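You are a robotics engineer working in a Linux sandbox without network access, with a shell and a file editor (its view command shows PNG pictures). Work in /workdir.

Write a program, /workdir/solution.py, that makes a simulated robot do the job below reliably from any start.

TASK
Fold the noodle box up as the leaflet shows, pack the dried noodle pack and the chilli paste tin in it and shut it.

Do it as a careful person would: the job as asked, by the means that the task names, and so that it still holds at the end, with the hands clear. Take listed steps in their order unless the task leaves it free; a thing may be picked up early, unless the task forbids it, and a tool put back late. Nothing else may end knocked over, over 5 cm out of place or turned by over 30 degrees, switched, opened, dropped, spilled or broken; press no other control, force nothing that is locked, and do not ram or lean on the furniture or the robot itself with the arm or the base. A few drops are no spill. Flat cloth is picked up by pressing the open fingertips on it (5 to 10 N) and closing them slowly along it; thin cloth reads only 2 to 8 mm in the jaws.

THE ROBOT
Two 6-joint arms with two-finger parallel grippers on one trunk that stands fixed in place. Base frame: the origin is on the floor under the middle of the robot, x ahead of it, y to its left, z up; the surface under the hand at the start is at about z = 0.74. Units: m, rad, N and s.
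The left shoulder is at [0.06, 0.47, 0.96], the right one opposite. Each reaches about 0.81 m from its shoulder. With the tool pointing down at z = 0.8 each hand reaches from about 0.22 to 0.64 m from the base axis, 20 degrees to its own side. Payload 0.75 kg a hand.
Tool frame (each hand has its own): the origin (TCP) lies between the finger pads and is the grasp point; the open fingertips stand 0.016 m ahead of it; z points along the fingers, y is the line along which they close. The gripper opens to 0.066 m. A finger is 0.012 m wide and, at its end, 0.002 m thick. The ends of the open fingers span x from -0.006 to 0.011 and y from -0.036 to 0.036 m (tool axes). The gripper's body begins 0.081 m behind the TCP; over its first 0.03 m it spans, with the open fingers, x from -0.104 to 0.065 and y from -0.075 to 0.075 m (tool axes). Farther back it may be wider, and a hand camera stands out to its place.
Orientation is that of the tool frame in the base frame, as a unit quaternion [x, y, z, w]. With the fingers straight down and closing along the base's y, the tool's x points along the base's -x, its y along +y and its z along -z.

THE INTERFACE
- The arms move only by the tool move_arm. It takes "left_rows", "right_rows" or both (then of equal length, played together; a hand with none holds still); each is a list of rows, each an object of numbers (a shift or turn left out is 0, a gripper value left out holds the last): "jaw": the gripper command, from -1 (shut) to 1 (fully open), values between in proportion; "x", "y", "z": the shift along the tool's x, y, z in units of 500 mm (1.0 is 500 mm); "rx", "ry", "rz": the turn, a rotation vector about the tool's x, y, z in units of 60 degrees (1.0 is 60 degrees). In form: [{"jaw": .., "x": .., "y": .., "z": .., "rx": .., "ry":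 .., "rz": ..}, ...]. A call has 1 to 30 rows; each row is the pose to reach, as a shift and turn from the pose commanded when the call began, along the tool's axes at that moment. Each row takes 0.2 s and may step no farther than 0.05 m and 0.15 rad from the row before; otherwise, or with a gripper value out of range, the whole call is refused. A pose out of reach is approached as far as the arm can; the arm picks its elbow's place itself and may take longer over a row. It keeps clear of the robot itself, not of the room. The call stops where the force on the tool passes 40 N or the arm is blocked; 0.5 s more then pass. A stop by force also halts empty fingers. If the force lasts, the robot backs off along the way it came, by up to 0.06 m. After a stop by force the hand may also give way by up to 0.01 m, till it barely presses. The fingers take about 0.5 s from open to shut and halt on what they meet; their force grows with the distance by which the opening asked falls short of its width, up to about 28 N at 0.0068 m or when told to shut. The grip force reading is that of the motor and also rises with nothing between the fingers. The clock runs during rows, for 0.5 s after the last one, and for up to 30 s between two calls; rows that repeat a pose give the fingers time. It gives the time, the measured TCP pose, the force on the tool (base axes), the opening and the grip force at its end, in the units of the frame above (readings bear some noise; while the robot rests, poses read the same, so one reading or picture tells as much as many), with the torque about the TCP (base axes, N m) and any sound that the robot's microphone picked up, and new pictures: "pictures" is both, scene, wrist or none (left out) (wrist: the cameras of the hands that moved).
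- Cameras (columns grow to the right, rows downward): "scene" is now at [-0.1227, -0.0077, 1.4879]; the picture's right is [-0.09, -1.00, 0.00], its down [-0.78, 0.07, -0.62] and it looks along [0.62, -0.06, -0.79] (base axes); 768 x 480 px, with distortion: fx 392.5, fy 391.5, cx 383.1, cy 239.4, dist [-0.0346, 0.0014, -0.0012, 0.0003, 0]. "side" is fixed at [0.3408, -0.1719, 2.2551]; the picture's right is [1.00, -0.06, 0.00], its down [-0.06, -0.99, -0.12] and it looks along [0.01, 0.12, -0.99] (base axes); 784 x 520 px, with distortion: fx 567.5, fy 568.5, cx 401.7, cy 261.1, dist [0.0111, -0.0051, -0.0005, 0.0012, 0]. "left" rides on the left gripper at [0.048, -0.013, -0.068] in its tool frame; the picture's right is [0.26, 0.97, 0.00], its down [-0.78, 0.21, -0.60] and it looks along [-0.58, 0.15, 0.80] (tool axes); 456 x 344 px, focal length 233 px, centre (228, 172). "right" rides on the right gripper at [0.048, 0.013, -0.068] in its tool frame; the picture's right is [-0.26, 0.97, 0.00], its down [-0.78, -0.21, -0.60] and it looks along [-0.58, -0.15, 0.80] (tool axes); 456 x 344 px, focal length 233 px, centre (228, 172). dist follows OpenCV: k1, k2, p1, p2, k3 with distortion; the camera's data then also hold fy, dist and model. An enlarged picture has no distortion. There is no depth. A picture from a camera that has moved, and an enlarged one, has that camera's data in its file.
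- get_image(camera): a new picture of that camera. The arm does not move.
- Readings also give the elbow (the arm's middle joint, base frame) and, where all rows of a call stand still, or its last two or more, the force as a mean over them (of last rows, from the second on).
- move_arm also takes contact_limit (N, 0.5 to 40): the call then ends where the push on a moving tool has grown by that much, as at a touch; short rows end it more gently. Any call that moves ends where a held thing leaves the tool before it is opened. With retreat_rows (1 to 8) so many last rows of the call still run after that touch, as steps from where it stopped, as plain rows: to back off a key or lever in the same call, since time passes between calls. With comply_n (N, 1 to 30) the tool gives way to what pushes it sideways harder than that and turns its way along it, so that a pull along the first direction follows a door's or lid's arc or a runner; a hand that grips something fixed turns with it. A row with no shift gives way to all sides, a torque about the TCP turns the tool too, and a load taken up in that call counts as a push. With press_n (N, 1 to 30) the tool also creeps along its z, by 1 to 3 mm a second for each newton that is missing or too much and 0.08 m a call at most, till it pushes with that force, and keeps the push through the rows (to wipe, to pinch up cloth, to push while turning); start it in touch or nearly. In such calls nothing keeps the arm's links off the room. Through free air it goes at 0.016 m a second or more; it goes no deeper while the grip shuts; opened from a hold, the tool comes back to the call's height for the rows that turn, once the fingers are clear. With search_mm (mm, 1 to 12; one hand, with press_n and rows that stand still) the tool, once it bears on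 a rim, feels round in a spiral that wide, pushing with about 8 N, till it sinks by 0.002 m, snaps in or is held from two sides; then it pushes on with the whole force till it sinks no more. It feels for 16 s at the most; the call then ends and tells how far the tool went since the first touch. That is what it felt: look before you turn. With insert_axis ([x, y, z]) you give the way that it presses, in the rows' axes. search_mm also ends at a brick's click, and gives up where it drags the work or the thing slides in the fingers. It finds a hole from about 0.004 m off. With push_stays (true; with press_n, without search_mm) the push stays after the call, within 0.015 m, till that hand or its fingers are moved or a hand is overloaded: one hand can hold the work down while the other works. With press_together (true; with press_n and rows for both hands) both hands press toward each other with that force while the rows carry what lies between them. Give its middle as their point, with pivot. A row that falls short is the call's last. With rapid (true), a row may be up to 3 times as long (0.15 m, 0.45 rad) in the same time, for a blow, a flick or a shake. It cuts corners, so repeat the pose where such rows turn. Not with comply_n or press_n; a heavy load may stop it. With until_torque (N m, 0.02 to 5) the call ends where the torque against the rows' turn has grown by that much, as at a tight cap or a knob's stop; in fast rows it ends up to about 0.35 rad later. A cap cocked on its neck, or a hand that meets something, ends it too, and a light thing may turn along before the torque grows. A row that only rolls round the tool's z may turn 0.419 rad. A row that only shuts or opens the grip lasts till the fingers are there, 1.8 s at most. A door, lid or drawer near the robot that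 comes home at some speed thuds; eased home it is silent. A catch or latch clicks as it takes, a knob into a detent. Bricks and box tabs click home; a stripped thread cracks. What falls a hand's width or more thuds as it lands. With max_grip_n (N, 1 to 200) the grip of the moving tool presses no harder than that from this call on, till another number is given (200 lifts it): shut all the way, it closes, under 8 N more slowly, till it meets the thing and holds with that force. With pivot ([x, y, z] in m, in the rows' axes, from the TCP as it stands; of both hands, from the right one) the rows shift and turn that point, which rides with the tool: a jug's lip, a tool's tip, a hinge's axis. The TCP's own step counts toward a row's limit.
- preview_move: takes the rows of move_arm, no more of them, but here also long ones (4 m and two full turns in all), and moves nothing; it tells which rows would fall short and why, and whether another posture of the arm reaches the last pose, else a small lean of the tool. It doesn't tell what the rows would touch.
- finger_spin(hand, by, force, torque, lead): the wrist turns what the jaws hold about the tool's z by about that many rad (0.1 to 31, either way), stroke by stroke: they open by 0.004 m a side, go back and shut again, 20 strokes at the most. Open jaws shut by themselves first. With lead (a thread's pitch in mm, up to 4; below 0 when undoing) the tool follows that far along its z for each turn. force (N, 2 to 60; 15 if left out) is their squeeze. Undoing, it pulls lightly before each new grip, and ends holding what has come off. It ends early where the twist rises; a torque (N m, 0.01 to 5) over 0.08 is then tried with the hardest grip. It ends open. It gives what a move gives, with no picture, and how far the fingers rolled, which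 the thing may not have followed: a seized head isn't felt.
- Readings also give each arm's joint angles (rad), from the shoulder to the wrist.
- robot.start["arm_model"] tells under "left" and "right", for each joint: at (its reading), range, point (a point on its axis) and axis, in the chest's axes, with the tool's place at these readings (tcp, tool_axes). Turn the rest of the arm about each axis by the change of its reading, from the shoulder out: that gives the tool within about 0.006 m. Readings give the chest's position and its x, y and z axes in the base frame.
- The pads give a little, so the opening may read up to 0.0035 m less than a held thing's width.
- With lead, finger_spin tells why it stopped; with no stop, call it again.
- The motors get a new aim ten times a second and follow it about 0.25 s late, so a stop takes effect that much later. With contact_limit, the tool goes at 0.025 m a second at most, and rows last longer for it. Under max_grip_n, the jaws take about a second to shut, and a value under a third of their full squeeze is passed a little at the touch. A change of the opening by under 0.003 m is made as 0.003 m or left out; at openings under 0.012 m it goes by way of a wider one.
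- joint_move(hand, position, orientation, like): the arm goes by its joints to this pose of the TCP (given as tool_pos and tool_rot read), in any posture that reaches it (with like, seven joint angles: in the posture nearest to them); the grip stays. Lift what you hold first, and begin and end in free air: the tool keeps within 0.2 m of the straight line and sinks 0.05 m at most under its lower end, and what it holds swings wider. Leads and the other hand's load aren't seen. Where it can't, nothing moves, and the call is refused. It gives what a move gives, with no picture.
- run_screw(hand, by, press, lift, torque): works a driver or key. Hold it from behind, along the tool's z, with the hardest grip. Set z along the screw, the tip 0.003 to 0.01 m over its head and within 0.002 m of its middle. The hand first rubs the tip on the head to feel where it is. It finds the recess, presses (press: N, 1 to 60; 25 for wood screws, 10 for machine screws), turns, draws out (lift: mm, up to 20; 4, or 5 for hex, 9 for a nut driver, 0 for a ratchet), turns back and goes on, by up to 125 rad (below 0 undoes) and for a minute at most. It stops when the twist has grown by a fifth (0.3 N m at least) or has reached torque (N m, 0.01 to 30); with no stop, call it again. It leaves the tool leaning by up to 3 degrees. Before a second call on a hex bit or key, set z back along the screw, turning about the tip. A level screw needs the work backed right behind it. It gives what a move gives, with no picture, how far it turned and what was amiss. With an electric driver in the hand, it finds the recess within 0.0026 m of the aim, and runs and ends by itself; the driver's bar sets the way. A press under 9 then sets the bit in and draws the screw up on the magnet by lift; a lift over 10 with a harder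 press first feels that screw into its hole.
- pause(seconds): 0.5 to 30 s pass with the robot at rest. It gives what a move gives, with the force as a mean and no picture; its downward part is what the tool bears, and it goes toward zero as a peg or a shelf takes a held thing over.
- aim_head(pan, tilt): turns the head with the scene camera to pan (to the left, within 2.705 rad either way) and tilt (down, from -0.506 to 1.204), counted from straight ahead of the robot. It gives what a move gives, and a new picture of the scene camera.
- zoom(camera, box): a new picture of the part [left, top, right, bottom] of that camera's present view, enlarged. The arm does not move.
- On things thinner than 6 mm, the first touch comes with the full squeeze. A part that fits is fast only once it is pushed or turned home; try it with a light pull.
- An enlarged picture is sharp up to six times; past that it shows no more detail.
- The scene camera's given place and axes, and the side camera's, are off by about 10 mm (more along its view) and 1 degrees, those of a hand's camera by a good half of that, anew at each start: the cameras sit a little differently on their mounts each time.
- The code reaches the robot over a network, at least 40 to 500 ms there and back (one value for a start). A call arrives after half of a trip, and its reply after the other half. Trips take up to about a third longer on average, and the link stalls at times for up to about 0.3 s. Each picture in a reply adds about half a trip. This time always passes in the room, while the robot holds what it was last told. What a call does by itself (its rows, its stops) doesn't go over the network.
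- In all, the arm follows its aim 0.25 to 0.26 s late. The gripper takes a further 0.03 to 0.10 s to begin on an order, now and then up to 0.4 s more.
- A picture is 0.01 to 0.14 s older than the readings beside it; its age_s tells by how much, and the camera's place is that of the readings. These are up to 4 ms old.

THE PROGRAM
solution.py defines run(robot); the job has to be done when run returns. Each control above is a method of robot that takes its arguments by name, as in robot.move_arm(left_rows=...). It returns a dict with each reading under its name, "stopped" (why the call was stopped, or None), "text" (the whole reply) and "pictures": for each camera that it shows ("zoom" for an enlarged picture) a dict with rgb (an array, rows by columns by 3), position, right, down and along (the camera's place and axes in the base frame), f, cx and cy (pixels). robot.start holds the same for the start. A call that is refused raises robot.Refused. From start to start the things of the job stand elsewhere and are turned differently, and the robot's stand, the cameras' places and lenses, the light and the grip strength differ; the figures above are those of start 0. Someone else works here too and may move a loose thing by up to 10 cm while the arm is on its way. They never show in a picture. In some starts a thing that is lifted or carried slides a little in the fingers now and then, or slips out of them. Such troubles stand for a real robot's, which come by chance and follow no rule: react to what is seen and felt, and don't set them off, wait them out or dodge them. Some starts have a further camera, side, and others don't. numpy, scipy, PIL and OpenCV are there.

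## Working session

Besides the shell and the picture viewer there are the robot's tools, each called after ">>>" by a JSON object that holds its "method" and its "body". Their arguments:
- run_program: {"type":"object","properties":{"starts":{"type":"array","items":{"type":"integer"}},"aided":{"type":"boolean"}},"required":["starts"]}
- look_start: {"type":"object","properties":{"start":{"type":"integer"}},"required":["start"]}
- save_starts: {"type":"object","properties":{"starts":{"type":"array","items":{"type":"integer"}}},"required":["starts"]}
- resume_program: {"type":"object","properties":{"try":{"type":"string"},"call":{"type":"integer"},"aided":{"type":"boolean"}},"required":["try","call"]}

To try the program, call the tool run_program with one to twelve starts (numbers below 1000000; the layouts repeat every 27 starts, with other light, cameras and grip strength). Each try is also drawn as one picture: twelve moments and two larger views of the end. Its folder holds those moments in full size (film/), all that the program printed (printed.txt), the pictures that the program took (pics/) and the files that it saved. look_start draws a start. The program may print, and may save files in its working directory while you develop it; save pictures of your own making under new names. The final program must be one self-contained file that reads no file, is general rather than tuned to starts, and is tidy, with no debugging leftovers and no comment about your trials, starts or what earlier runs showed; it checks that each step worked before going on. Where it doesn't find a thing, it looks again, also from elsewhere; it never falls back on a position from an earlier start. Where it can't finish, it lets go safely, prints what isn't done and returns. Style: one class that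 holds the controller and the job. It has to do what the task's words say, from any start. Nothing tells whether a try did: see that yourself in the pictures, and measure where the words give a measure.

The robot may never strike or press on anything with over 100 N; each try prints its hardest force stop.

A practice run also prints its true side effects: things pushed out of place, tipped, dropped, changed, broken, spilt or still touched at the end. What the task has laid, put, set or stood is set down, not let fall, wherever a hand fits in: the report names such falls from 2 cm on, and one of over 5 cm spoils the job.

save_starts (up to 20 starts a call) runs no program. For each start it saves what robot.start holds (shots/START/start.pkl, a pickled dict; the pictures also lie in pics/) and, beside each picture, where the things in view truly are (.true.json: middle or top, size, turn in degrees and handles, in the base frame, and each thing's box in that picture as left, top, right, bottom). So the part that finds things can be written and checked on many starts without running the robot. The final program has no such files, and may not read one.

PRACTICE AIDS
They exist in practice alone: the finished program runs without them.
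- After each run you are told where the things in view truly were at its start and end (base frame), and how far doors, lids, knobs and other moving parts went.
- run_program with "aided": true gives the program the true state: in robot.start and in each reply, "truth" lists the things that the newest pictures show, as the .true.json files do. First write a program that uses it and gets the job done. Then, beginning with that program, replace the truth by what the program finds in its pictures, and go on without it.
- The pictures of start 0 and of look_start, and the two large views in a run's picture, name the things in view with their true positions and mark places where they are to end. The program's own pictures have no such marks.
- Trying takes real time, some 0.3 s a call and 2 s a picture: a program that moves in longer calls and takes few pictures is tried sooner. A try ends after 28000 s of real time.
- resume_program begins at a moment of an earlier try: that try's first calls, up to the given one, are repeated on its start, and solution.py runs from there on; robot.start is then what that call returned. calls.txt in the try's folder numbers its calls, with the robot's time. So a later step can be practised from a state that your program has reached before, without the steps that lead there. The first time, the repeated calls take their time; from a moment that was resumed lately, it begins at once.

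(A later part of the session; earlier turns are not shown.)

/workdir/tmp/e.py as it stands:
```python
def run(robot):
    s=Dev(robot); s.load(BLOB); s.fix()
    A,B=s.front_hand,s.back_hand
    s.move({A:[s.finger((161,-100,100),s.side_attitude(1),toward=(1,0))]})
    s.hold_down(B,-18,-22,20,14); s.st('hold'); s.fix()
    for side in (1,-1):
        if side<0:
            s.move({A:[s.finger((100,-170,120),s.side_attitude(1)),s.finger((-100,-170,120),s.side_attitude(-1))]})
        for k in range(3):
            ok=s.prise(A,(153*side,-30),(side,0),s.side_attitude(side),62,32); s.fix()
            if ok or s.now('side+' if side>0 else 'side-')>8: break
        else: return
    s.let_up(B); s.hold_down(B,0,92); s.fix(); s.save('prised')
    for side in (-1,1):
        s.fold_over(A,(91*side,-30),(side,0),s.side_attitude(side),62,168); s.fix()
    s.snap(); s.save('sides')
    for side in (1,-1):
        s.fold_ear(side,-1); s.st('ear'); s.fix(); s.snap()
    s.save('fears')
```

```bash
cd /workdir; ls; ls runs | tail -5; wc -l dev/*.py tmp/e.py tools/*; cat dev/core.py
```

```text
__pycache__
dev
pics
runs
shots
solution.py
start0
tmp
tools
025_start6
026_start6
027_start6
028_start6
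029_start6
  482 dev/core.py
   69 dev/devx.py
  179 dev/fold.py
   73 dev/geo.py
   27 dev/kin.py
  113 dev/lib.py
   19 tmp/e.py
    9 tools/an1.py
   21 tools/an2.py
   26 tools/cal.py
   47 tools/dry.py
   17 tools/geo.py
   19 tools/gripview.py
    5 tools/mk.sh
   20 tools/ov.py
   24 tools/plans.py
   46 tools/pnp.py
   15 tools/rect.py
   15 tools/sheet.py
    8 tools/t_search.py
 1234 total
import cv2
import numpy as np
from scipy.ndimage import map_coordinates
from scipy.optimize import least_squares
from scipy.spatial.transform import Rotation

DEG = np.pi / 180
MM = 0.001
UP = np.array([0.0, 0.0, 1.0])
TABLE_Z = 0.74
HANDS = ('left', 'right')
SIDE = {'left': 1, 'right': -1}
OPEN = 66.0                                   # mm between the open fingers
LIFT_LEAD = 19.0                              # mm that the soft arm aims beyond a flap's edge

# ---------------------------------------------------------------- the arms
TIP = np.array([0.0025, 0.0, 0.016])          # fingertips in the tool frame
WRIST_TO_TIP = TIP + [0.0, 0.0, 0.1997]
UPPER_ARM, FOREARM = np.hypot(0.06, 0.3), 0.3
STIFFNESS = np.array([46.0, 260.0, 230.0, 12.0, 60.0, 10.0])        # N m / rad
FRICTION = np.array([1.4, 13.0, 8.0, 3.5, 4.0, 3.5]) * 1e-3         # rad of dead band
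SAG = np.array([0.0, 0.040, 0.020, 0.06, 0.035, 0.0])               # rad per metre of lever


def rot(axis, angle):
    """Rotation matrix about a unit axis."""
    x, y, z = axis
    k = np.array([[0, -z, y], [z, 0, -x], [-y, x, 0]], float)
    return np.eye(3) + np.sin(angle) * k + (1 - np.cos(angle)) * k @ k


def rot_x(angle):
    return rot((1, 0, 0), angle)


def rot_y(angle):
    return rot((0, 1, 0), angle)


def rot_z(angle):
    return rot((0, 0, 1), angle)


def from_vector(vector):
    angle = np.linalg.norm(vector)
    return rot(np.asarray(vector) / angle, angle) if angle > 1e-12 else np.eye(3)


def to_vector(matrix):
    return Rotation.from_matrix(matrix).as_rotvec()


def unit(vector):
    vector = np.asarray(vector, float)
    return vector / np.linalg.norm(vector, axis=-1, keepdims=True)


def wrap(angle):
    return (angle + np.pi) % (2 * np.pi) - np.pi


def attitude(heading, tilt, spin):
    """Tool pointing down, leant by tilt so that it points toward heading; its -x faces spin (degrees)."""
    across = (np.sin(heading * DEG), -np.cos(heading * DEG), 0)
    return rot(across, tilt * DEG) @ rot_z(spin * DEG) @ np.diag([-1.0, 1.0, -1.0])


def shoulder(hand):
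    return np.array([0.06, 0.47 * SIDE[hand], 0.96])


def forward(hand, q):
    """Fingertip position, tool axes and position Jacobian at these joint angles."""
    m = -SIDE[hand]
    waist = rot_z(m * q[0])
    upper = waist @ rot_y(q[1])
    elbow = shoulder(hand) + upper @ [0.06, 0, 0.3]
    fore = upper @ rot_y(q[2] - np.pi / 2)
    wrist = elbow + fore[:, 0] * FOREARM
    rolled = fore @ rot_x(m * q[3])
    bent = rolled @ rot_y(q[4])
    axes = bent @ rot_x(m * q[5]) @ rot_y(np.pi / 2)
    tip = wrist + axes @ WRIST_TO_TIP
    joints = np.array([m * UP, waist[:, 1], waist[:, 1], m * fore[:, 0], rolled[:, 1], m * bent[:, 0]])
    points = np.array([shoulder(hand), shoulder(hand), elbow, wrist, wrist, wrist])
    return tip, axes, np.cross(joints, tip - points).T


def inverse(hand, tip, axes):
    """Joint angles (elbow up, wrist bent down) for a fingertip pose, and the stretch of the arm."""
    m = -SIDE[hand]
    d = tip - axes @ WRIST_TO_TIP - shoulder(hand)
    out, stretch = np.hypot(d[0], d[1]), np.linalg.norm(d)
    heading = np.arctan2(d[1], d[0])
    cosine = (UPPER_ARM ** 2 + stretch ** 2 - FOREARM ** 2) / (2 * UPPER_ARM * stretch)
    rise = np.arctan2(d[2], out) + np.arccos(np.clip(cosine, -1, 1))
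    lean = np.arctan2(0.3, 0.06) - rise
    pitch = -np.arctan2(d[2] - UPPER_ARM * np.sin(rise), out - UPPER_ARM * np.cos(rise))
    w = (rot_z(heading) @ rot_y(pitch)).T @ axes @ rot_y(-np.pi / 2)
    return np.array([m * heading, lean, pitch - lean + np.pi / 2, m * np.arctan2(w[1, 0], -w[2, 0]),
                     np.arccos(np.clip(w[0, 0], -1, 1)), m * np.arctan2(w[0, 1], w[0, 2])]), stretch


# ---------------------------------------------------------------- the blank (mm; x across, y toward the lid)
def mirrored(half):
    return half + [(-x, y) for x, y in half[::-1]]


def flipped(outline):
    return [(-x, y) for x, y in outline[::-1]]


SIDE_WALL = [(91, -58.8), (153, -58.8), (153, 58.8), (91, 58.8)]
FRONT_EAR = [(93.5, -114), (141.5, -114), (151.5, -94.5), (151.5, -58.8), (93.5, -58.8)]
BACK_EAR = [(97.5, 58.8), (151, 58.8), (147, 94.5), (120.5, 94.5)]
# name: parent, a point of the crease, the crease's axis, outline (anticlockwise)
PANELS = {
    'floor': (None, None, None, mirrored([(91, -61.2), (91, 61.2)])),
    'side+': ('floor', (91, 0), (0, -1, 0), SIDE_WALL),
    'side-': ('floor', (-91, 0), (0, 1, 0), flipped(SIDE_WALL)),
    'front ear+': ('side+', (0, -58.8), (-1, 0, 0), FRONT_EAR),
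    'front ear-': ('side-', (0, -58.8), (-1, 0, 0), flipped(FRONT_EAR)),
    'back ear+': ('side+', (0, 58.8), (1, 0, 0), BACK_EAR),
    'back ear-': ('side-', (0, 58.8), (1, 0, 0), flipped(BACK_EAR)),
    'front': ('floor', (0, -61.2), (-1, 0, 0), mirrored([(91, -123.3), (91, -61.2)])),
    'top': ('front', (0, -123.3), (-1, 0, 0), mirrored([(89, -131.2), (89, -123.3)])),
    'inner': ('top', (0, -131.2), (-1, 0, 0), mirrored([(85.5, -191.7), (89, -131.2)])),
    'back': ('floor', (0, 61.2), (1, 0, 0), mirrored([(91, 61.2), (91, 125.4)])),
    'lid': ('back', (0, 125.4), (1, 0, 0), mirrored([(91, 125.4), (91, 242.5)])),
    'tongue': ('lid', (0, 242.5), (1, 0, 0), mirrored([(22, 242.5), (22, 256.5), (14, 268.3)])),
}
OUTLINE = mirrored([(33, -191.7), (34, -194), (66, -194), (67, -191.7), (85.5, -191.7), (89, -131.2), (89, -123.3),
                    (91, -123.3), (91, -114), (141.5, -114), (151.5, -94.5), (151.5, -58.8), (153, -58.8), (153, 58.8),
                    (151, 58.8), (147, 94.5), (120.5, 94.5), (97.5, 58.8), (91, 58.8), (91, 242.5), (22, 242.5),
                    (22, 256.5), (14, 268.3)])
SLOTS = [[(x0, y0), (x0, y1), (x1, y1), (x1, y0)]
         for x0, x1, y0, y1 in ((32, 69, -55.7, -51.7), (-69, -32, -55.7, -51.7), (-25, 25, -130, -124.7))]
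CARD = 2 * MM


def edge_samples(outlines, spacing=5):
    """Points (m) along the edges of outlines, and the normals that point away from the card."""
    points, normals = [], []
    for outline in outlines:
        corners = np.array(outline, float)
        for a, b in zip(corners, np.roll(corners, -1, axis=0)):
            length = np.linalg.norm(b - a)
            if length > 10:
                along = (b - a) / length
                for s in np.linspace(3, length - 3, max(2, int(length / spacing))):
                    points.append([*(a + along * s) * MM, 0])
                    normals.append([along[1], -along[0], 0])
    return np.array(points), np.array(normals)


FLAT_POINTS, FLAT_NORMALS = edge_samples([OUTLINE] + SLOTS)


class View:
    """A picture with its lens, and the camera's place as best known."""

    def __init__(self, picture):
        self.rgb = picture['rgb']
        self.origin = np.array(picture['position'], float)
        u, _, v = np.linalg.svd(np.array([picture['right'], picture['down'], picture['along']], float).T)
        self.axes = u @ v
        self.focal = np.array([picture['f'], picture.get('fy', picture['f'])])
        self.centre = np.array([picture['cx'], picture['cy']]) - 0.5
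        self.dist = picture.get('dist')
        self.smooth = cv2.GaussianBlur(self.rgb.astype(np.float32), (0, 0), 0.8)

    def project(self, points, origin=None, axes=None):
        d = (points - (self.origin if origin is None else origin)) @ (self.axes if axes is None else axes)
        xy = d[..., :2] / np.maximum(d[..., 2:], 1e-3)
        if self.dist is not None:
            k1, k2, p1, p2, k3 = self.dist
            x, y = xy[..., 0], xy[..., 1]
            r2 = np.minimum(x * x + y * y, 3.0)
            gain = 1 + r2 * (k1 + r2 * (k2 + r2 * k3))
            xy = np.stack([x * gain + 2 * p1 * x * y + p2 * (r2 + 2 * x * x),
                           y * gain + p1 * (r2 + 2 * y * y) + 2 * p2 * x * y], -1)
        return xy * self.focal + self.centre

    def sample(self, image, pixels, outside=0.0, order=1):
        return map_coordinates(image, [pixels[..., 1], pixels[..., 0]], order=order, cval=outside)

    def warmth(self):
        """How much redder than blue each pixel is: high on card, low on the table."""
        return (self.smooth[..., 0] - self.smooth[..., 2]) / (self.smooth.sum(-1) + 20)

    def hidden(self):
        """Where the robot's own dark parts are."""
        value = self.smooth.max(-1)
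        dark = (value < 0.5 * np.percentile(value, 85)) & (self.warmth() < 0.14)
        return cv2.dilate(cv2.morphologyEx(dark.astype(np.uint8), cv2.MORPH_OPEN, np.ones((3, 3))), np.ones((7, 7)))

    def plan(self, z, step, area=(0.1, 0.85, -0.75, 0.75)):
        """The picture laid onto a level plane: colours, and the place of each cell."""
        x, y = np.meshgrid(np.arange(area[0], area[1], step), np.arange(area[2], area[3], step), indexing='ij')
        places = np.stack([x, y, np.full_like(x, z)], -1)
        pixels = self.project(places).astype(np.float32)
        return cv2.remap(self.smooth, pixels[..., 0], pixels[..., 1], cv2.INTER_LINEAR), places


class Unfinished(Exception):
    """A step of the job could not be done."""


class NoodleBoxJob:
    def __init__(self, robot):
        self.robot = robot
        self.reading = robot.start
        self.offset = {h: np.zeros(6) for h in HANDS}
        self.mount = {h: np.zeros(6) for h in HANDS}
        self.head_error = np.zeros(6)
        self.scene = None
        self.aim, self.sent, self.slack, self.push = {}, {}, {}, {}
        self.jaw = {h: 1.0 for h in HANDS}
        for hand in HANDS:
            self.take_over(hand)
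        self.box = np.zeros(3)
        self.mirror = 1
        self.front_hand, self.back_hand = HANDS

    # ------------------------------------------------------------ moving
    def read_pose(self, hand):
        axes = Rotation.from_quat(self.reading[hand + '_tool_rot']).as_matrix()
        return np.array(self.reading[hand + '_tool_pos']) + axes @ TIP, axes

    def joints(self, hand):
        return inverse(hand, *self.read_pose(hand))[0]

    def pose(self, hand):
        """Where the fingertips truly are."""
        return forward(hand, self.joints(hand) + self.offset[hand])[:2]

    def take_over(self, hand):
        self.sent[hand] = self.read_pose(hand)
        self.aim[hand] = self.pose(hand)
        self.slack[hand] = np.zeros(6)
        self.push[hand] = np.zeros(3)

    def call(self, control, **arguments):
        reply = getattr(self.robot, control)(**arguments)
        if 'left_tool_pos' in reply:
            self.reading = reply
        return reply

    def command_for(self, hand, tip, axes, push, ease=1.0):
        """The pose to command so that the soft, rubbing arm comes to this pose and pushes with this force.

        With ease below 1 a joint takes up only that share of its dead band in one row."""
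        q = inverse(hand, tip, axes)[0]
        jacobian = forward(hand, q)[2]
        moved = 10 * (q - inverse(hand, *self.aim[hand])[0]) + 2 * jacobian.T @ (push - self.push[hand]) / STIFFNESS
        moved = np.clip(moved, -2 * ease * FRICTION, 2 * ease * FRICTION)
        self.slack[hand] = np.clip(self.slack[hand] + moved, -FRICTION, FRICTION)
        self.aim[hand], self.push[hand] = (tip, axes), push
        lead = self.slack[hand] + SAG * jacobian[2] + jacobian.T @ push / STIFFNESS
        return forward(hand, q - self.offset[hand] + lead)[:2]

    def rows_along(self, hand, way, step, turn):
        """Splits waypoints (dicts of at, axes, jaw, push, rows, ease) into steps of one row each."""
        (tip, axes), push, steps = self.aim[hand], self.push[hand], []
        for point in way:
            to_tip, to_axes = np.array(point.get('at', tip), float), point.get('axes', axes)
            to_push = np.array(point.get('push', push), float)
            roll = inverse(hand, to_tip, to_axes)[0][5] - inverse(hand, tip, axes)[0][5]
            roll *= -SIDE[hand] * (abs(roll) > 1.5)          # a long roll goes the way that the wrist allows
            swing = to_vector(axes.T @ to_axes @ rot_z(-roll))
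            count = int(np.ceil(max(np.linalg.norm(to_tip - tip) / step, np.linalg.norm(swing + roll * UP) / turn,
                                    point.get('rows', 1)) - 1e-6))
            for s in np.arange(1, count + 1) / count:
                steps.append((point.get('jaw'), tip + (to_tip - tip) * s, axes @ from_vector(swing * s) @ rot_z(roll * s),
                              push + (to_push - push) * s, point.get('ease', 1.0)))
            tip, axes, push = to_tip, to_axes, to_push
        return steps

    def move(self, ways, step=0.03, turn=0.11, **options):
        """Plays waypoints for one or both hands; returns whether the move ran to its end."""
        steps = {h: self.rows_along(h, way, step, turn) for h, way in ways.items()}
        count = max(len(s) for s in steps.values())
        poses = {h: [] for h in steps}
        last = {h: self.sent[h] for h in steps}
        for i in range(count):
            goal = {}
            for hand, own in steps.items():
                jaw, *pose = own[min(i, len(own) - 1)]
                self.jaw[hand] = self.jaw[hand] if jaw is None else jaw
                goal[hand] = self.command_for(hand, *pose)
            swing = {h: to_vector(last[h][1].T @ goal[h][1]) for h in steps}
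            parts = int(np.ceil(max(max(np.linalg.norm(goal[h][0] - last[h][0]) / 0.046,
                                        np.linalg.norm(swing[h]) / 0.145, 1) for h in steps)))
            for hand in steps:
                for s in np.arange(1, parts + 1) / parts:
                    poses[hand].append((last[hand][0] + (goal[hand][0] - last[hand][0]) * s,
                                        last[hand][1] @ from_vector(swing[hand] * s), self.jaw[hand]))
            last = goal
        for first in range(0, len(poses[hand]), 30):
            rows = {h + '_rows': self.rows_for(h, poses[h][first:first + 30]) for h in poses}
            if self.call('move_arm', **rows, **options)['stopped']:
                for hand in HANDS:
                    self.take_over(hand)
                return False
        return True

    def rows_for(self, hand, poses):
        start, start_axes = self.sent[hand]
        rows = []
        for tip, axes, jaw in poses:
            shift = start_axes.T @ ((tip - axes @ TIP) - (start - start_axes @ TIP)) / 0.5
            turn = to_vector(start_axes.T @ axes) / (60 * DEG)
            rows.append(dict(zip(('x', 'y', 'z', 'rx', 'ry', 'rz', 'jaw'), map(float, (*shift, *turn, jaw)))))
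        self.sent[hand] = poses[-1][:2]
        return rows

    def jump(self, hand, tip, axes):
        """Goes to a pose in free air by the joints, which also fixes the arm's posture and commanded pose."""
        tip, axes = self.sent[hand] = self.command_for(hand, np.array(tip, float), axes, np.zeros(3))
        like = np.insert(inverse(hand, tip, axes)[0], 2, 0.0)
        self.call('joint_move', hand=hand, position=(tip - axes @ TIP).tolist(),
                  orientation=Rotation.from_matrix(axes).as_quat().tolist(), like=like.tolist())

    def park_pose(self, hand):
        return np.array([0.33, 0.42 * SIDE[hand], 1.0]), attitude(0, 0, -10 * SIDE[hand])

    # ------------------------------------------------------------ looking
    def frame(self, box=None):
        """The box's axes; its x is mirrored where need be, so that it points toward the robot."""
        return rot_z((self.box if box is None else box)[2]) * [self.mirror, 1, 1]

    def at(self, x, y, z=0.0, box=None):
        """A point given in mm in the box's frame (z from the table), in the base frame."""
        box = self.box if box is None else box
        return np.array([box[0], box[1], TABLE_Z]) + self.frame(box) @ np.array([x, y, z]) * MM

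    def local(self, point):
        return self.frame().T @ (point - self.at(0, 0)) / MM

    def tool(self, spin, toward_x=0.0, toward_y=0.0):
        """A tool attitude in the box's frame: pointing down, leant toward x and y, its -x facing spin (degrees)."""
        roll, pitch = rot_y(-toward_x * DEG), rot_x(toward_y * DEG)
        lean = pitch @ roll if abs(np.sin(spin * DEG)) < 0.7 else roll @ pitch
        return self.frame() @ lean @ attitude(0, 0, spin) * [1, self.mirror, 1]

    def head_view(self, picture):
        view = View(picture)
        view.told = view.origin, view.axes
        view.origin, view.axes = self.head_place(view, self.head_error)
        return view

    @staticmethod
    def head_place(view, error):
        return view.told[0] + error[:3], from_vector(error[3:]) @ view.told[1]

    def look_at(self, point, radius):
        """An enlarged picture by the head's camera of what lies within radius of a point."""
        height, width = self.scene.rgb.shape[:2]
        half = np.clip(radius / ((point - self.scene.origin) @ self.scene.axes[:, 2]) * self.scene.focal[0],
                       width / 12, width / 2) * np.array([1, height / width])
        middle = np.clip(self.scene.project(point), half, [width, height] - half)
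        box = [int(v) for v in (*(middle - half), *(middle + half))]
        return self.head_view(self.call('zoom', camera='scene', box=box)['pictures']['zoom'])

    def hand_view(self, hand, picture):
        view = View(picture)
        tip, axes = self.read_pose(hand)
        view.hand, view.joints = hand, self.joints(hand)
        view.told = axes.T @ (view.origin - tip), axes.T @ view.axes
        view.origin, view.axes = self.hand_place(view, self.offset[hand], self.mount[hand])
        return view

    @staticmethod
    def hand_place(view, offset, mount):
        tip, axes, _ = forward(view.hand, view.joints + offset)
        return tip + axes @ (view.told[0] + mount[:3]), axes @ from_vector(mount[3:]) @ view.told[1]

    @staticmethod
    def search_blank(view):
        """The place and turn at which the flat blank's shape best matches the card-coloured area, and the match."""
        step = 0.005
        colours, places = view.plan(TABLE_Z, step)
        value = colours.max(-1)
        warmth = (colours[..., 0] - colours[..., 2]) / (colours.sum(-1) + 20)
        lit = value > 0.5 * np.percentile(value, 80)
        middle = lit & (np.abs(places[..., 1]) < 0.5) & (places[..., 0] < 0.6)
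        evidence = np.clip((warmth - np.percentile(warmth[middle], 25) - 0.07) / 0.04, -1, 1) * lit
        best = (-1.0, None)
        for yaw in np.arange(0, 360, 4) * DEG:
            shape = np.zeros((131, 131), np.uint8)
            corners = np.array(OUTLINE) * MM @ rot_z(yaw)[:2, :2].T / step + 65
            cv2.fillPoly(shape, [np.round(corners[:, ::-1] * 16).astype(np.int32)], 1, shift=4)
            kernel = 2.0 * shape - cv2.dilate(shape, np.ones((11, 11)))
            match = cv2.filter2D(evidence.astype(np.float32), -1, kernel / np.abs(kernel).sum(),
                                 borderType=cv2.BORDER_CONSTANT)
            cell = np.unravel_index(match.argmax(), match.shape)
            if match[cell] > best[0]:
                best = (match[cell], np.array([*places[cell][:2], yaw]))
        return best[1], best[0]

    def match_flat(self, view, reach):
        """Finds the flat blank's edges in a view whose place may be off; returns edge points (box frame), pixels, normals."""
        turn, middle = rot_z(self.box[2]), self.at(0, 0)
        facing = (((view.origin - middle) @ turn - FLAT_POINTS) * FLAT_NORMALS).sum(1) > 0
        own = FLAT_POINTS + np.outer(~facing, UP) * CARD
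        points, along = own @ turn.T + middle, np.cross(UP, FLAT_NORMALS) @ turn.T
        warmth, hidden = view.warmth(), view.hidden()

        def seen(error, these):
            return view.project(these, view.origin + error[:3], from_vector(error[3:]) @ view.axes)

        error = np.zeros(6)
        for radius in np.maximum(reach * np.array([1, 0.8, 0.6, 0.4, 0.25, 0.15, 0.1, 0.0]), 3):
            pixels = seen(error, points)
            tangent = seen(error, points + along * MM) - pixels
            normal = unit(np.stack([-tangent[:, 1], tangent[:, 0]], 1) + 1e-9)
            shifts = np.arange(-radius, radius + 0.1, 0.25 if radius < 5 else 0.5)
            line = pixels[:, None] + shifts[:, None] * normal[:, None]
            fall = view.sample(warmth, line - 0.7 * normal[:, None]) - view.sample(warmth, line + 0.7 * normal[:, None])
            fall[view.sample(hidden, line, 1, 0) > 0] = 0
            good = fall.max(1) > 0.015
            if good.sum() < 30:
                return None
            found = (pixels + shifts[fall.argmax(1)][:, None] * normal)[good]

            def misses(e):
                return ((seen(e, points[good]) - found) * normal[good]).sum(1)

            error = least_squares(lambda e: np.r_[misses(e), e[:3] / 0.02, e[3:] / 0.1], error, loss='cauchy',
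                                  f_scale=max(radius / 5, 0.7), max_nfev=15).x
        close = np.abs(misses(error)) < 1.5
        if close.sum() < 60 or close.mean() < 0.7:
            return None
        return own[good][close], found[close], normal[good][close]

    def fit_calibration(self, matches):
        """Fits the blank's place, the joints' zero errors and the cameras' mounts to all edges seen."""
        spread = np.r_[[0.03, 0.03, 0.1], [0.012] * 3, [0.02] * 3, np.tile([0.04] * 6 + [0.007] * 3 + [0.012] * 3, 2)]
        start = np.r_[self.box, np.zeros(30)]

        def split(scaled):
            v = start + scaled * spread
            return v[:3], v[3:9], {'left': v[9:15], 'right': v[21:27]}, {'left': v[15:21], 'right': v[27:33]}

        def misses(scaled):
            box, head, offset, mount = split(scaled)
            out = [scaled]
            for view, (own, found, normal) in matches:
                hand = getattr(view, 'hand', None)
                place = self.hand_place(view, offset[hand], mount[hand]) if hand else self.head_place(view, head)
                pixels = view.project(own @ rot_z(box[2]).T + [box[0], box[1], TABLE_Z], *place)
                out.append(((pixels - found) * normal).sum(1) / (2.0 if hand else 1.0))
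            return np.concatenate(out)

        fit = least_squares(misses, np.zeros(33), max_nfev=20)
        self.box, self.head_error, self.offset, self.mount = split(fit.x)
        self.scene.origin, self.scene.axes = self.head_place(self.scene, self.head_error)
        for hand in HANDS:
            self.aim[hand] = self.pose(hand)
        return 2 * np.std(fit.fun[33:])

    def calibrate(self):
        for hand in HANDS:
            self.jump(hand, *self.park_pose(hand))
        self.scene = self.head_view(self.call('aim_head', pan=0.0, tilt=0.95)['pictures']['scene'])
        self.box, match = self.search_blank(self.scene)
        view = self.look_at(self.at(0, 37), 0.3)
        matches = [(view, self.match_flat(view, 20))]
        middle = self.at(0, 30)
        middle[0] = max(middle[0], 0.42)
        for ahead, aside, height, heading, tilt, spin in (
                (-0.10, 0.16, 0.17, -54, 12, -54), (-0.08, 0.15, 0.13, -54, 25, -110), (-0.03, 0.16, 0.14, -60, 12, 0),
                (-0.10, 0.14, 0.12, -15, 25, -20), (-0.04, 0.14, 0.14, -100, 25, -75), (-0.08, 0.16, 0.15, -60, 20, -140)):
            self.move({h: [dict(at=middle + [ahead, aside * SIDE[h], height], jaw=1,
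                                axes=attitude(heading * SIDE[h], tilt, spin * SIDE[h])), dict(rows=3)]
                       for h in HANDS}, pictures='wrist')
            for hand in HANDS:
                view = self.hand_view(hand, self.reading['pictures'][hand])
                matches.append((view, self.match_flat(view, 30)))
        print('match', match, [m and len(m[0]) for _, m in matches])
        rms = self.fit_calibration([m for m in matches if m[1]])
        print('rms', rms, self.box, self.head_error, self.offset, self.mount)
```

```bash
cd /workdir; cat dev/fold.py; cat dev/devx.py; cat tmp/e.py; cat tools/mk.sh
```

```text
    # ------------------------------------------------------------ folding
    def take_sides(self):
        """The hand next to the blank's front works the front, the other one the lid."""
        self.mirror = 1 if np.cos(self.box[2]) < 0 else -1
        self.front_hand, self.back_hand = HANDS[::self.mirror]

    def finger_offset(self, axes, gap, toward):
        """From the middle of the fingertips to the lowest pad corner of the finger that lies toward (x, y)."""
        side = np.sign(axes[:, 1] @ self.frame() @ [*toward, 0])
        return axes @ [np.clip(-axes[2, 0] * 10, -1, 1) * 5.5, side * gap / 2, 0] * MM

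    def finger(self, point, axes, gap=OPEN, toward=(0, 0), push=(0, 0, 0), **more):
        """A waypoint for one finger at a point of the box's frame, the jaws gap mm apart."""
        return dict(at=self.at(*point) - self.finger_offset(axes, gap, toward), axes=axes, jaw=2 * gap / OPEN - 1,
                    push=self.frame() @ push, **more)

    def finger_place(self, hand, gap=OPEN, toward=(0, 0)):
        tip, axes = self.pose(hand)
        return self.local(tip + self.finger_offset(axes, gap, toward))

    def reaching(self, hand, point, spin=None):
        """An attitude for this point, leant outward as far as the arm's reach asks."""
        out = (point - shoulder(hand))[:2]
        heading = np.arctan2(out[1], out[0]) / DEG
        tilt = np.arcsin(np.clip((np.linalg.norm(out) - 0.53) / 0.216, 0, 0.75)) / DEG
        return attitude(heading, tilt, heading if spin is None else spin)

    def rise(self, hand, height=0.13):
        tip = self.aim[hand][0]
        return dict(at=[tip[0], tip[1], max(tip[2], TABLE_Z + height)], push=[0, 0, 0])

    def drag_blank(self, goal):
        """Presses both hands on the flat blank and slides it to the goal (x, y, turn)."""
        spots = {}
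        for hand, y in ((self.front_hand, -115), (self.back_hand, 165)):
            spots[hand] = min(((x, y) for x in range(-60, 61, 20)), key=lambda p: abs(self.at(*p)[0] - 0.38))
        axes = {h: self.reaching(h, self.at(*spots[h]) + [0.03, 0, 0]) for h in HANDS}
        self.move({h: [dict(at=self.at(*spots[h], 70), axes=axes[h], jaw=-1), dict(at=self.at(*spots[h], 10)),
                       dict(at=self.at(*spots[h], 2), push=[0, 0, -5], rows=3)] for h in HANDS})
        held = {h: self.local(self.pose(h)[0]) for h in HANDS}
        turn = wrap(goal[2] - self.box[2])
        change = np.array([*(goal - self.box)[:2], turn])
        count = int(max(np.linalg.norm(self.at(*held[h], goal) - self.at(*held[h])) for h in HANDS) / 0.008) + 2
        extra = {h: np.zeros(3) for h in HANDS}
        ways = {}
        for hand in HANDS:
            track = np.array([self.at(*held[hand], self.box + change * s) for s in np.linspace(0, 1, count + 1)])
            ways[hand] = [dict(at=b, push=1.3 * unit(b - a + 1e-9) + [0, 0, -5]) for a, b in zip(track, track[1:])]
        self.move(ways)
        for _ in range(4):
            miss = {h: (self.at(*held[h], goal) - self.pose(h)[0]) * [1, 1, 0] for h in HANDS}
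            print('drag', [m[:2] * 1000 for m in miss.values()])
            if max(np.linalg.norm(m) for m in miss.values()) < 0.005:
                break
            for hand in HANDS:
                extra[hand] += 0.8 * miss[hand]
            self.move({h: [dict(at=self.at(*held[h], goal) + extra[h], rows=3)] for h in HANDS})
        self.box = np.array(goal)
        self.move({h: [dict(at=self.pose(h)[0], push=[0, 0, -2], rows=2),
                       dict(at=self.pose(h)[0] + 0.01 * UP, push=[0, 0, 0], rows=2),
                       dict(at=self.pose(h)[0] + 0.1 * UP)] for h in HANDS})

    def hold_down(self, hand, x, y, gap=OPEN, force=13):
        """Pins the blank to the table with both fingertips of a hand."""
        axes = self.tool(270, 0, -42) if hand == self.back_hand else self.tool(90, 0, 42)
        self.move({hand: [self.finger((x, y, 90), axes, gap), self.finger((x, y, 10), axes, gap),
                          self.finger((x, y, 2), axes, gap, push=(0, 0, -4), rows=3)]})
        self.move({hand: [self.finger(self.finger_place(hand), axes, gap, push=(0, 0, -force), rows=3, ease=0)]})

    def let_up(self, hand):
        tip = self.pose(hand)[0]
        self.move({hand: [dict(at=tip, push=[0, 0, -1], rows=3), dict(at=tip + 0.01 * UP, push=[0, 0, 0], rows=2),
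                          dict(at=tip + 0.1 * UP)]})

    def slacken(self, hand):
        """Aims at where the hand is, so that its joints rest in their friction and press on nothing."""
        self.aim[hand], self.slack[hand], self.push[hand] = self.pose(hand), np.zeros(6), np.zeros(3)

    def prise(self, hand, edge, out, axes, length, top):
        """Raises a flat flap's edge by a finger pad's friction, so far that its crease takes a set.

        The soft waist joint alone brings the finger to the edge and pushes, which keeps it level.
        A first nip leaves the edge a little off the table, so that the pad gets below it at the second."""
        edge, out = np.array([*edge, 0.0]), np.array([*out, 0.0])
        arm = (self.at(*edge) - shoulder(hand)) * [1, 1, 0]
        across = unit(np.cross(UP, arm)) @ self.frame()
        inward, outside = -np.sign(across @ out), 6 / abs(across @ out)
        before = edge - inward * outside * across

        def finger(point, **more):
            return self.finger(point, axes, toward=out[:2], **more)

        def swung(start, height, lead=1.0, **more):
            turn = rot_z(inward * (outside + lead * LIFT_LEAD) * MM / np.linalg.norm(arm))
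            arc = self.frame() @ (height * UP + (np.sqrt(length ** 2 - height ** 2) - length) * out) * MM
            return dict(at=shoulder(hand) + turn @ (start[0] - shoulder(hand)) + arc, axes=turn @ start[1], **more)

        def nip():
            self.move({hand: [finger(before + 10 * UP), finger(before + 4 * UP, rows=2),
                              finger(before, push=(0, 0, -3), rows=4)]})
            self.note(hand, out, 'land')
            self.slacken(hand)
            start = self.aim[hand]
            self.move({hand: [dict(rows=3, ease=0), swung(start, 0, rows=10, ease=0), dict(rows=2, ease=0)]})
            self.note(hand, out, 'met')
            self.move({hand: [swung(start, 1, rows=10, ease=0.05)]})
            self.note(hand, out, 'flip')
            self.move({hand: [swung(start, 4, rows=6)]})
            self.note(hand, out, 'off')
            return start

        self.move({hand: [finger(before + 90 * UP)]})
        start = nip()
        self.move({hand: [swung(start, 3, -0.4, rows=8)]})
        start = nip()
        self.move({hand: [swung(start, h, rows=2) for h in np.linspace(7, top, 9)]})
        held_back = -inward * (self.pose(hand)[0] - self.aim[hand][0]) @ self.frame() @ across / MM
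        self.note(hand, out, f'up {held_back:.1f}')
        self.move({hand: [swung(start, 0.7 * top, 0.3, rows=4), finger(edge + 0.5 * top * UP + 12 * out, rows=4),
                          finger(edge + 90 * UP + 12 * out)]})
        self.note(hand, out, 'left')
        return held_back > 0.25 * LIFT_LEAD

    def fold_over(self, hand, crease, out, axes, length, to_angle):
        """Gets a finger under a prised flap, carries it round its crease to an angle and follows it back."""
        crease, out = np.array([*crease, 1.0]), np.array([*out, 0.0])

        def finger(angle, reach, **more):
            point = crease + reach * (np.cos(angle * DEG) * out + np.sin(angle * DEG) * UP)
            return self.finger(point + 3 * UP * max(angle - 90, 0) / 90, axes, toward=out[:2], **more)

        radius = length - 17
        up = [finger(a, np.interp(a, (5, 60), (length - 12, radius)), rows=2) for a in np.linspace(5, 60, 6)]
        over = [finger(a, radius, rows=2) for a in np.linspace(72, to_angle, 8)]
        outside = finger(4, length + 14)
        self.move({hand: [dict(outside, at=outside['at'] + 0.085 * UP), outside, dict(rows=2)]})
        self.move({hand: up})
        self.note(hand, out, 'high')
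        self.move({hand: over + [dict(rows=2)]})
        self.note(hand, out, 'over')
        self.move({hand: over[::-1] + [finger(70, radius + 45)]})
        self.note(hand, out, 'back')

    def side_attitude(self, side):
        for lean in range(12, 46):
            axes = self.tool(90, -9 * side, lean)
            if inverse(self.front_hand, self.at(135 * side, -25), axes)[1] < 0.568:
                break
        return axes

    def within_reach(self, hand, tip, axes, reach=0.572):
        """An attitude leant outward as far as need be for the arm to reach this point without straightening."""
        across = unit(np.cross(tip - shoulder(hand), UP))
        for lean in np.arange(0, 40) * DEG:
            if inverse(hand, tip, rot(across, lean) @ axes)[1] < reach:
                break
        return rot(across, lean) @ axes

    def fold_ear(self, side, end, wall=80):
        """Pinches an ear from above and turns it round its crease, past square, so that it stays folded in."""
        hand = self.front_hand if end < 0 else self.back_hand
        radius, furthest = (29, 160) if end < 0 else (22, 150)

        def pinch(angle, gap=0, z=44, aside=0.0, **more):
            tip = self.at(side * (91 + aside - radius * np.sin(angle * DEG)),
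                          end * (58.8 + radius * np.cos(angle * DEG)), z)
            axes = self.within_reach(hand, tip, self.tool(180 + end * side * (angle - 90)))
            return dict(at=tip, axes=axes, jaw=2 * gap / OPEN - 1, **more)

        aside = 44 / np.tan(wall * DEG)
        self.move({hand: [pinch(0, 44, 100, aside + 2), pinch(0, 44, aside=aside + 2, rows=4),
                          pinch(0, aside=aside, rows=4)]})
        self.note(hand, None, 'pinched')
        self.move({hand: [pinch(0, rows=2)] + [pinch(a) for a in np.linspace(0, furthest, 14)[1:]]})
        self.note(hand, None, 'turned')
        self.move({hand: [pinch(a) for a in np.linspace(furthest, 85, 7)[1:]] +
                   [pinch(85, 24, rows=4), pinch(85, 24, 100, rows=4)]})
        self.note(hand, None, 'ear')
import pickle
np.set_printoptions(precision=4,suppress=True,linewidth=170)
NAMES={'side-':'left side','side+':'right side','front ear-':'left front ear','front ear+':'right front ear','back ear-':'left back ear','back ear+':'right back ear','front':'front wall','top':'wall top','inner':'inner wall','back':'back wall','lid':'lid','tongue':'lid tongue'}
SHORT={'side-':'S-','side+':'S+','front ear-':'F-','front ear+':'F+','back ear-':'B-','back ear+':'B+','front':'FW','top':'WT','inner':'IW','back':'BW','lid':'LID','tongue':'TG'}
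class Dev(NoodleBoxJob):
    def __init__(s,robot):
        s.truth={}; s.log=[]; s.n=0; s.T=np.zeros(3); s.cams=dict(robot.start.get('pictures') or {})
        for t in robot.start.get('truth') or []: s.truth[t['name']]=t
        super().__init__(robot)
    def call(s,control,**a):
        r=super().call(control,**a); s.n+=1
        for t in r.get('truth') or []: s.truth[t['name']]=t
        for l in r.get('text','').split('\n'):
            if l and not l.startswith(('clock','left_','right_','chest','head pan','stops so','left joints allow','right joints allow')) and 'times; it has' not in l: print('   TXT',s.n,l[:160])
        return r
    def true_box(s):
        b=s.truth['noodle box']; c=np.array(b['centre'][:2]); yaw=b['yaw']*DEG
        t=s.truth
        if 'noodle box left side' in t and 'noodle box right side' in t:
            d=np.array(t['noodle box right side']['pivot'])-t['noodle box left side']['pivot']; y2=np.arctan2(d[1],d[0])
            if abs(wrap(y2-yaw))<0.8*DEG: yaw+=np.clip(wrap(y2-yaw),-.5*DEG,.5*DEG)
        return np.array([*c,yaw])
    def align(s):
        t=s.true_box(); a=wrap(s.box[2]-t[2]); s.T=np.array([*(s.box[:2]-rot_z(a)[:2,:2]@t[:2]),a]); print('box vs truth',(s.box-t)[:2]*1000,a/DEG)
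    def fix(s):
        t=s.true_box(); s.box=np.array([*(rot_z(s.T[2])[:2,:2]@t[:2]+s.T[:2]),t[2]+s.T[2]])
    def now(s,n):
        if s.mirror<0: n=n.translate(str.maketrans('+-','-+'))
        return s.truth.get('noodle box '+NAMES[n],{}).get('now',0)
    def angles(s): return ' '.join(f"{v}={s.now(k):.{int(abs(s.now(k))<5)}f}" for k,v in SHORT.items() if abs(s.now(k))>0.7)
    def height(s,n):
        ang={k:s.now(k) for k in NAMES}; T={}
        for m,(par,pt,ax,_) in PANELS.items():
            if par is None: T[m]=(np.eye(3),np.zeros(3)); continue
            R=rot(ax,ang[m]*DEG); c=np.array([*pt,1.0]); Rp,tp=T[par]; T[m]=(Rp@R,Rp@(c-R@c)+tp)
        p={'side+':(153,0,0),'side-':(-153,0,0),'inner':(0,-191.7,0),'tongue':(0,268.3,0),'lid':(0,242.5,0)}[n]
        return T[n][0]@p+T[n][1]
    def note(s,hand,out,tag):
        if not s.truth: return
        p=s.finger_place(hand,s.reading[hand+'_grip_width']*1000,(0,0) if out is None else out[:2])
        b=s.truth['noodle box']; k=s.box; s.fix(); t=s.box; s.box=k; d=s.loc(np.array([*t[:2],TABLE_Z]))
        print(f"[{s.n}] {tag} {hand[0]} {p[0]:.1f} {p[1]:.1f} {p[2]:.1f} |box {d[0]:.0f} {d[1]:.0f} {wrap(t[2]-k[2])/DEG:.1f}"+(f" tilt {b['tilt']}" if b['tilt'] else ''),s.angles(),'F',*[f"{np.linalg.norm(s.reading[h+'_contact_force']):.0f}" for h in HANDS])
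    def loc(s,p): return s.local(p)
    def st(s,tag='',hands=HANDS):
        o=f"[{s.n}] {tag}"
        for h in hands:
            p=s.pose(h)[0]; f=lambda v:' '.join(f'{x:.1f}' for x in v)
            o+=f" |{h[0]} {f(s.loc(p))} e {f(s.loc(p)-s.loc(s.aim[h][0]))} F {' '.join(f'{x:.0f}' for x in s.frame().T@s.reading[h+'_contact_force'])}"
        if s.truth:
            b=s.truth['noodle box']; k=s.box; s.fix(); t=s.box; s.box=k; d=s.loc(np.array([*t[:2],TABLE_Z]))
            o+=f" |box {d[0]:.0f} {d[1]:.0f} {wrap(t[2]-k[2])/DEG:.1f}"+(f" tilt {b['tilt']}" if b['tilt'] else '')+' '+s.angles()
        print(o)
    def att(s,heading,tilt,spin): return rot_z(s.box[2])@attitude(heading,tilt,spin)
    def vec(s,*v): return s.frame()@np.array(v,float)
    def snap(s,p=None,r=0.2): return s.look_at(s.at(0,0,30) if p is None else p,r)
    def side(s,X=None,w=0.2):
        p=View(s.cams['side']); X=s.at(0,0,30) if X is None else X; c=p.project(X); z=(X-p.origin)@p.axes[:,2]
        H,W=p.rgb.shape[:2]; w=min(max(w/z*p.focal[0],W/12),W/2); h=w*H/W; c=np.clip(c,[w,h],[W-w,H-h])
        return s.call('zoom',camera='side',box=[int(c[0]-w),int(c[1]-h),int(c[0]+w),int(c[1]+h)])
    def save(s,name):
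        d={k:v for k,v in s.__dict__.items() if k not in ('robot','reading','log')}
        import copy
        d['scene']=copy.copy(s.scene); d['scene'].rgb=np.zeros(s.scene.rgb.shape[:2]+(0,)); d['scene'].smooth=None; d['scene']=d['scene'].__dict__
        d['cams']={c:{k:(np.zeros(v.shape[:2]+(0,)) if k=='rgb' else v) for k,v in p.items()} for c,p in s.cams.items() if c=='side'}
        pickle.dump(d,open(f'state_{name}.pkl','wb')); print('SAVED',name,'call',s.n)
    def load(s,blob):
        import base64
        d=pickle.loads(base64.b64decode(blob)); sc=d.pop('scene'); s.__dict__.update(d); s.scene=View.__new__(View); s.scene.__dict__.update(sc)
        for c in s.cams.values(): c['rgb']=np.zeros(c['rgb'].shape[:2]+(3,),np.uint8)
def run(robot):
    s=Dev(robot); s.load(BLOB); s.fix()
    A,B=s.front_hand,s.back_hand
    s.move({A:[s.finger((161,-100,100),s.side_attitude(1),toward=(1,0))]})
    s.hold_down(B,-18,-22,20,14); s.st('hold'); s.fix()
    for side in (1,-1):
        if side<0:
            s.move({A:[s.finger((100,-170,120),s.side_attitude(1)),s.finger((-100,-170,120),s.side_attitude(-1))]})
        for k in range(3):
            ok=s.prise(A,(153*side,-30),(side,0),s.side_attitude(side),62,32); s.fix()
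            if ok or s.now('side+' if side>0 else 'side-')>8: break
        else: return
    s.let_up(B); s.hold_down(B,0,92); s.fix(); s.save('prised')
    for side in (-1,1):
        s.fold_over(A,(91*side,-30),(side,0),s.side_attitude(side),62,168); s.fix()
    s.snap(); s.save('sides')
    for side in (1,-1):
        s.fold_ear(side,-1); s.st('ear'); s.fix(); s.snap()
    s.save('fears')
#!/bin/bash
# mk.sh [state.pkl] < experiment
cd /workdir; cat dev/core.py dev/fold.py dev/devx.py > solution.py
if [ -n "$1" ]; then echo "BLOB='$(base64 -w0 $1)'" >> solution.py; fi
cat - >> solution.py; python3 -m py_compile solution.py
```

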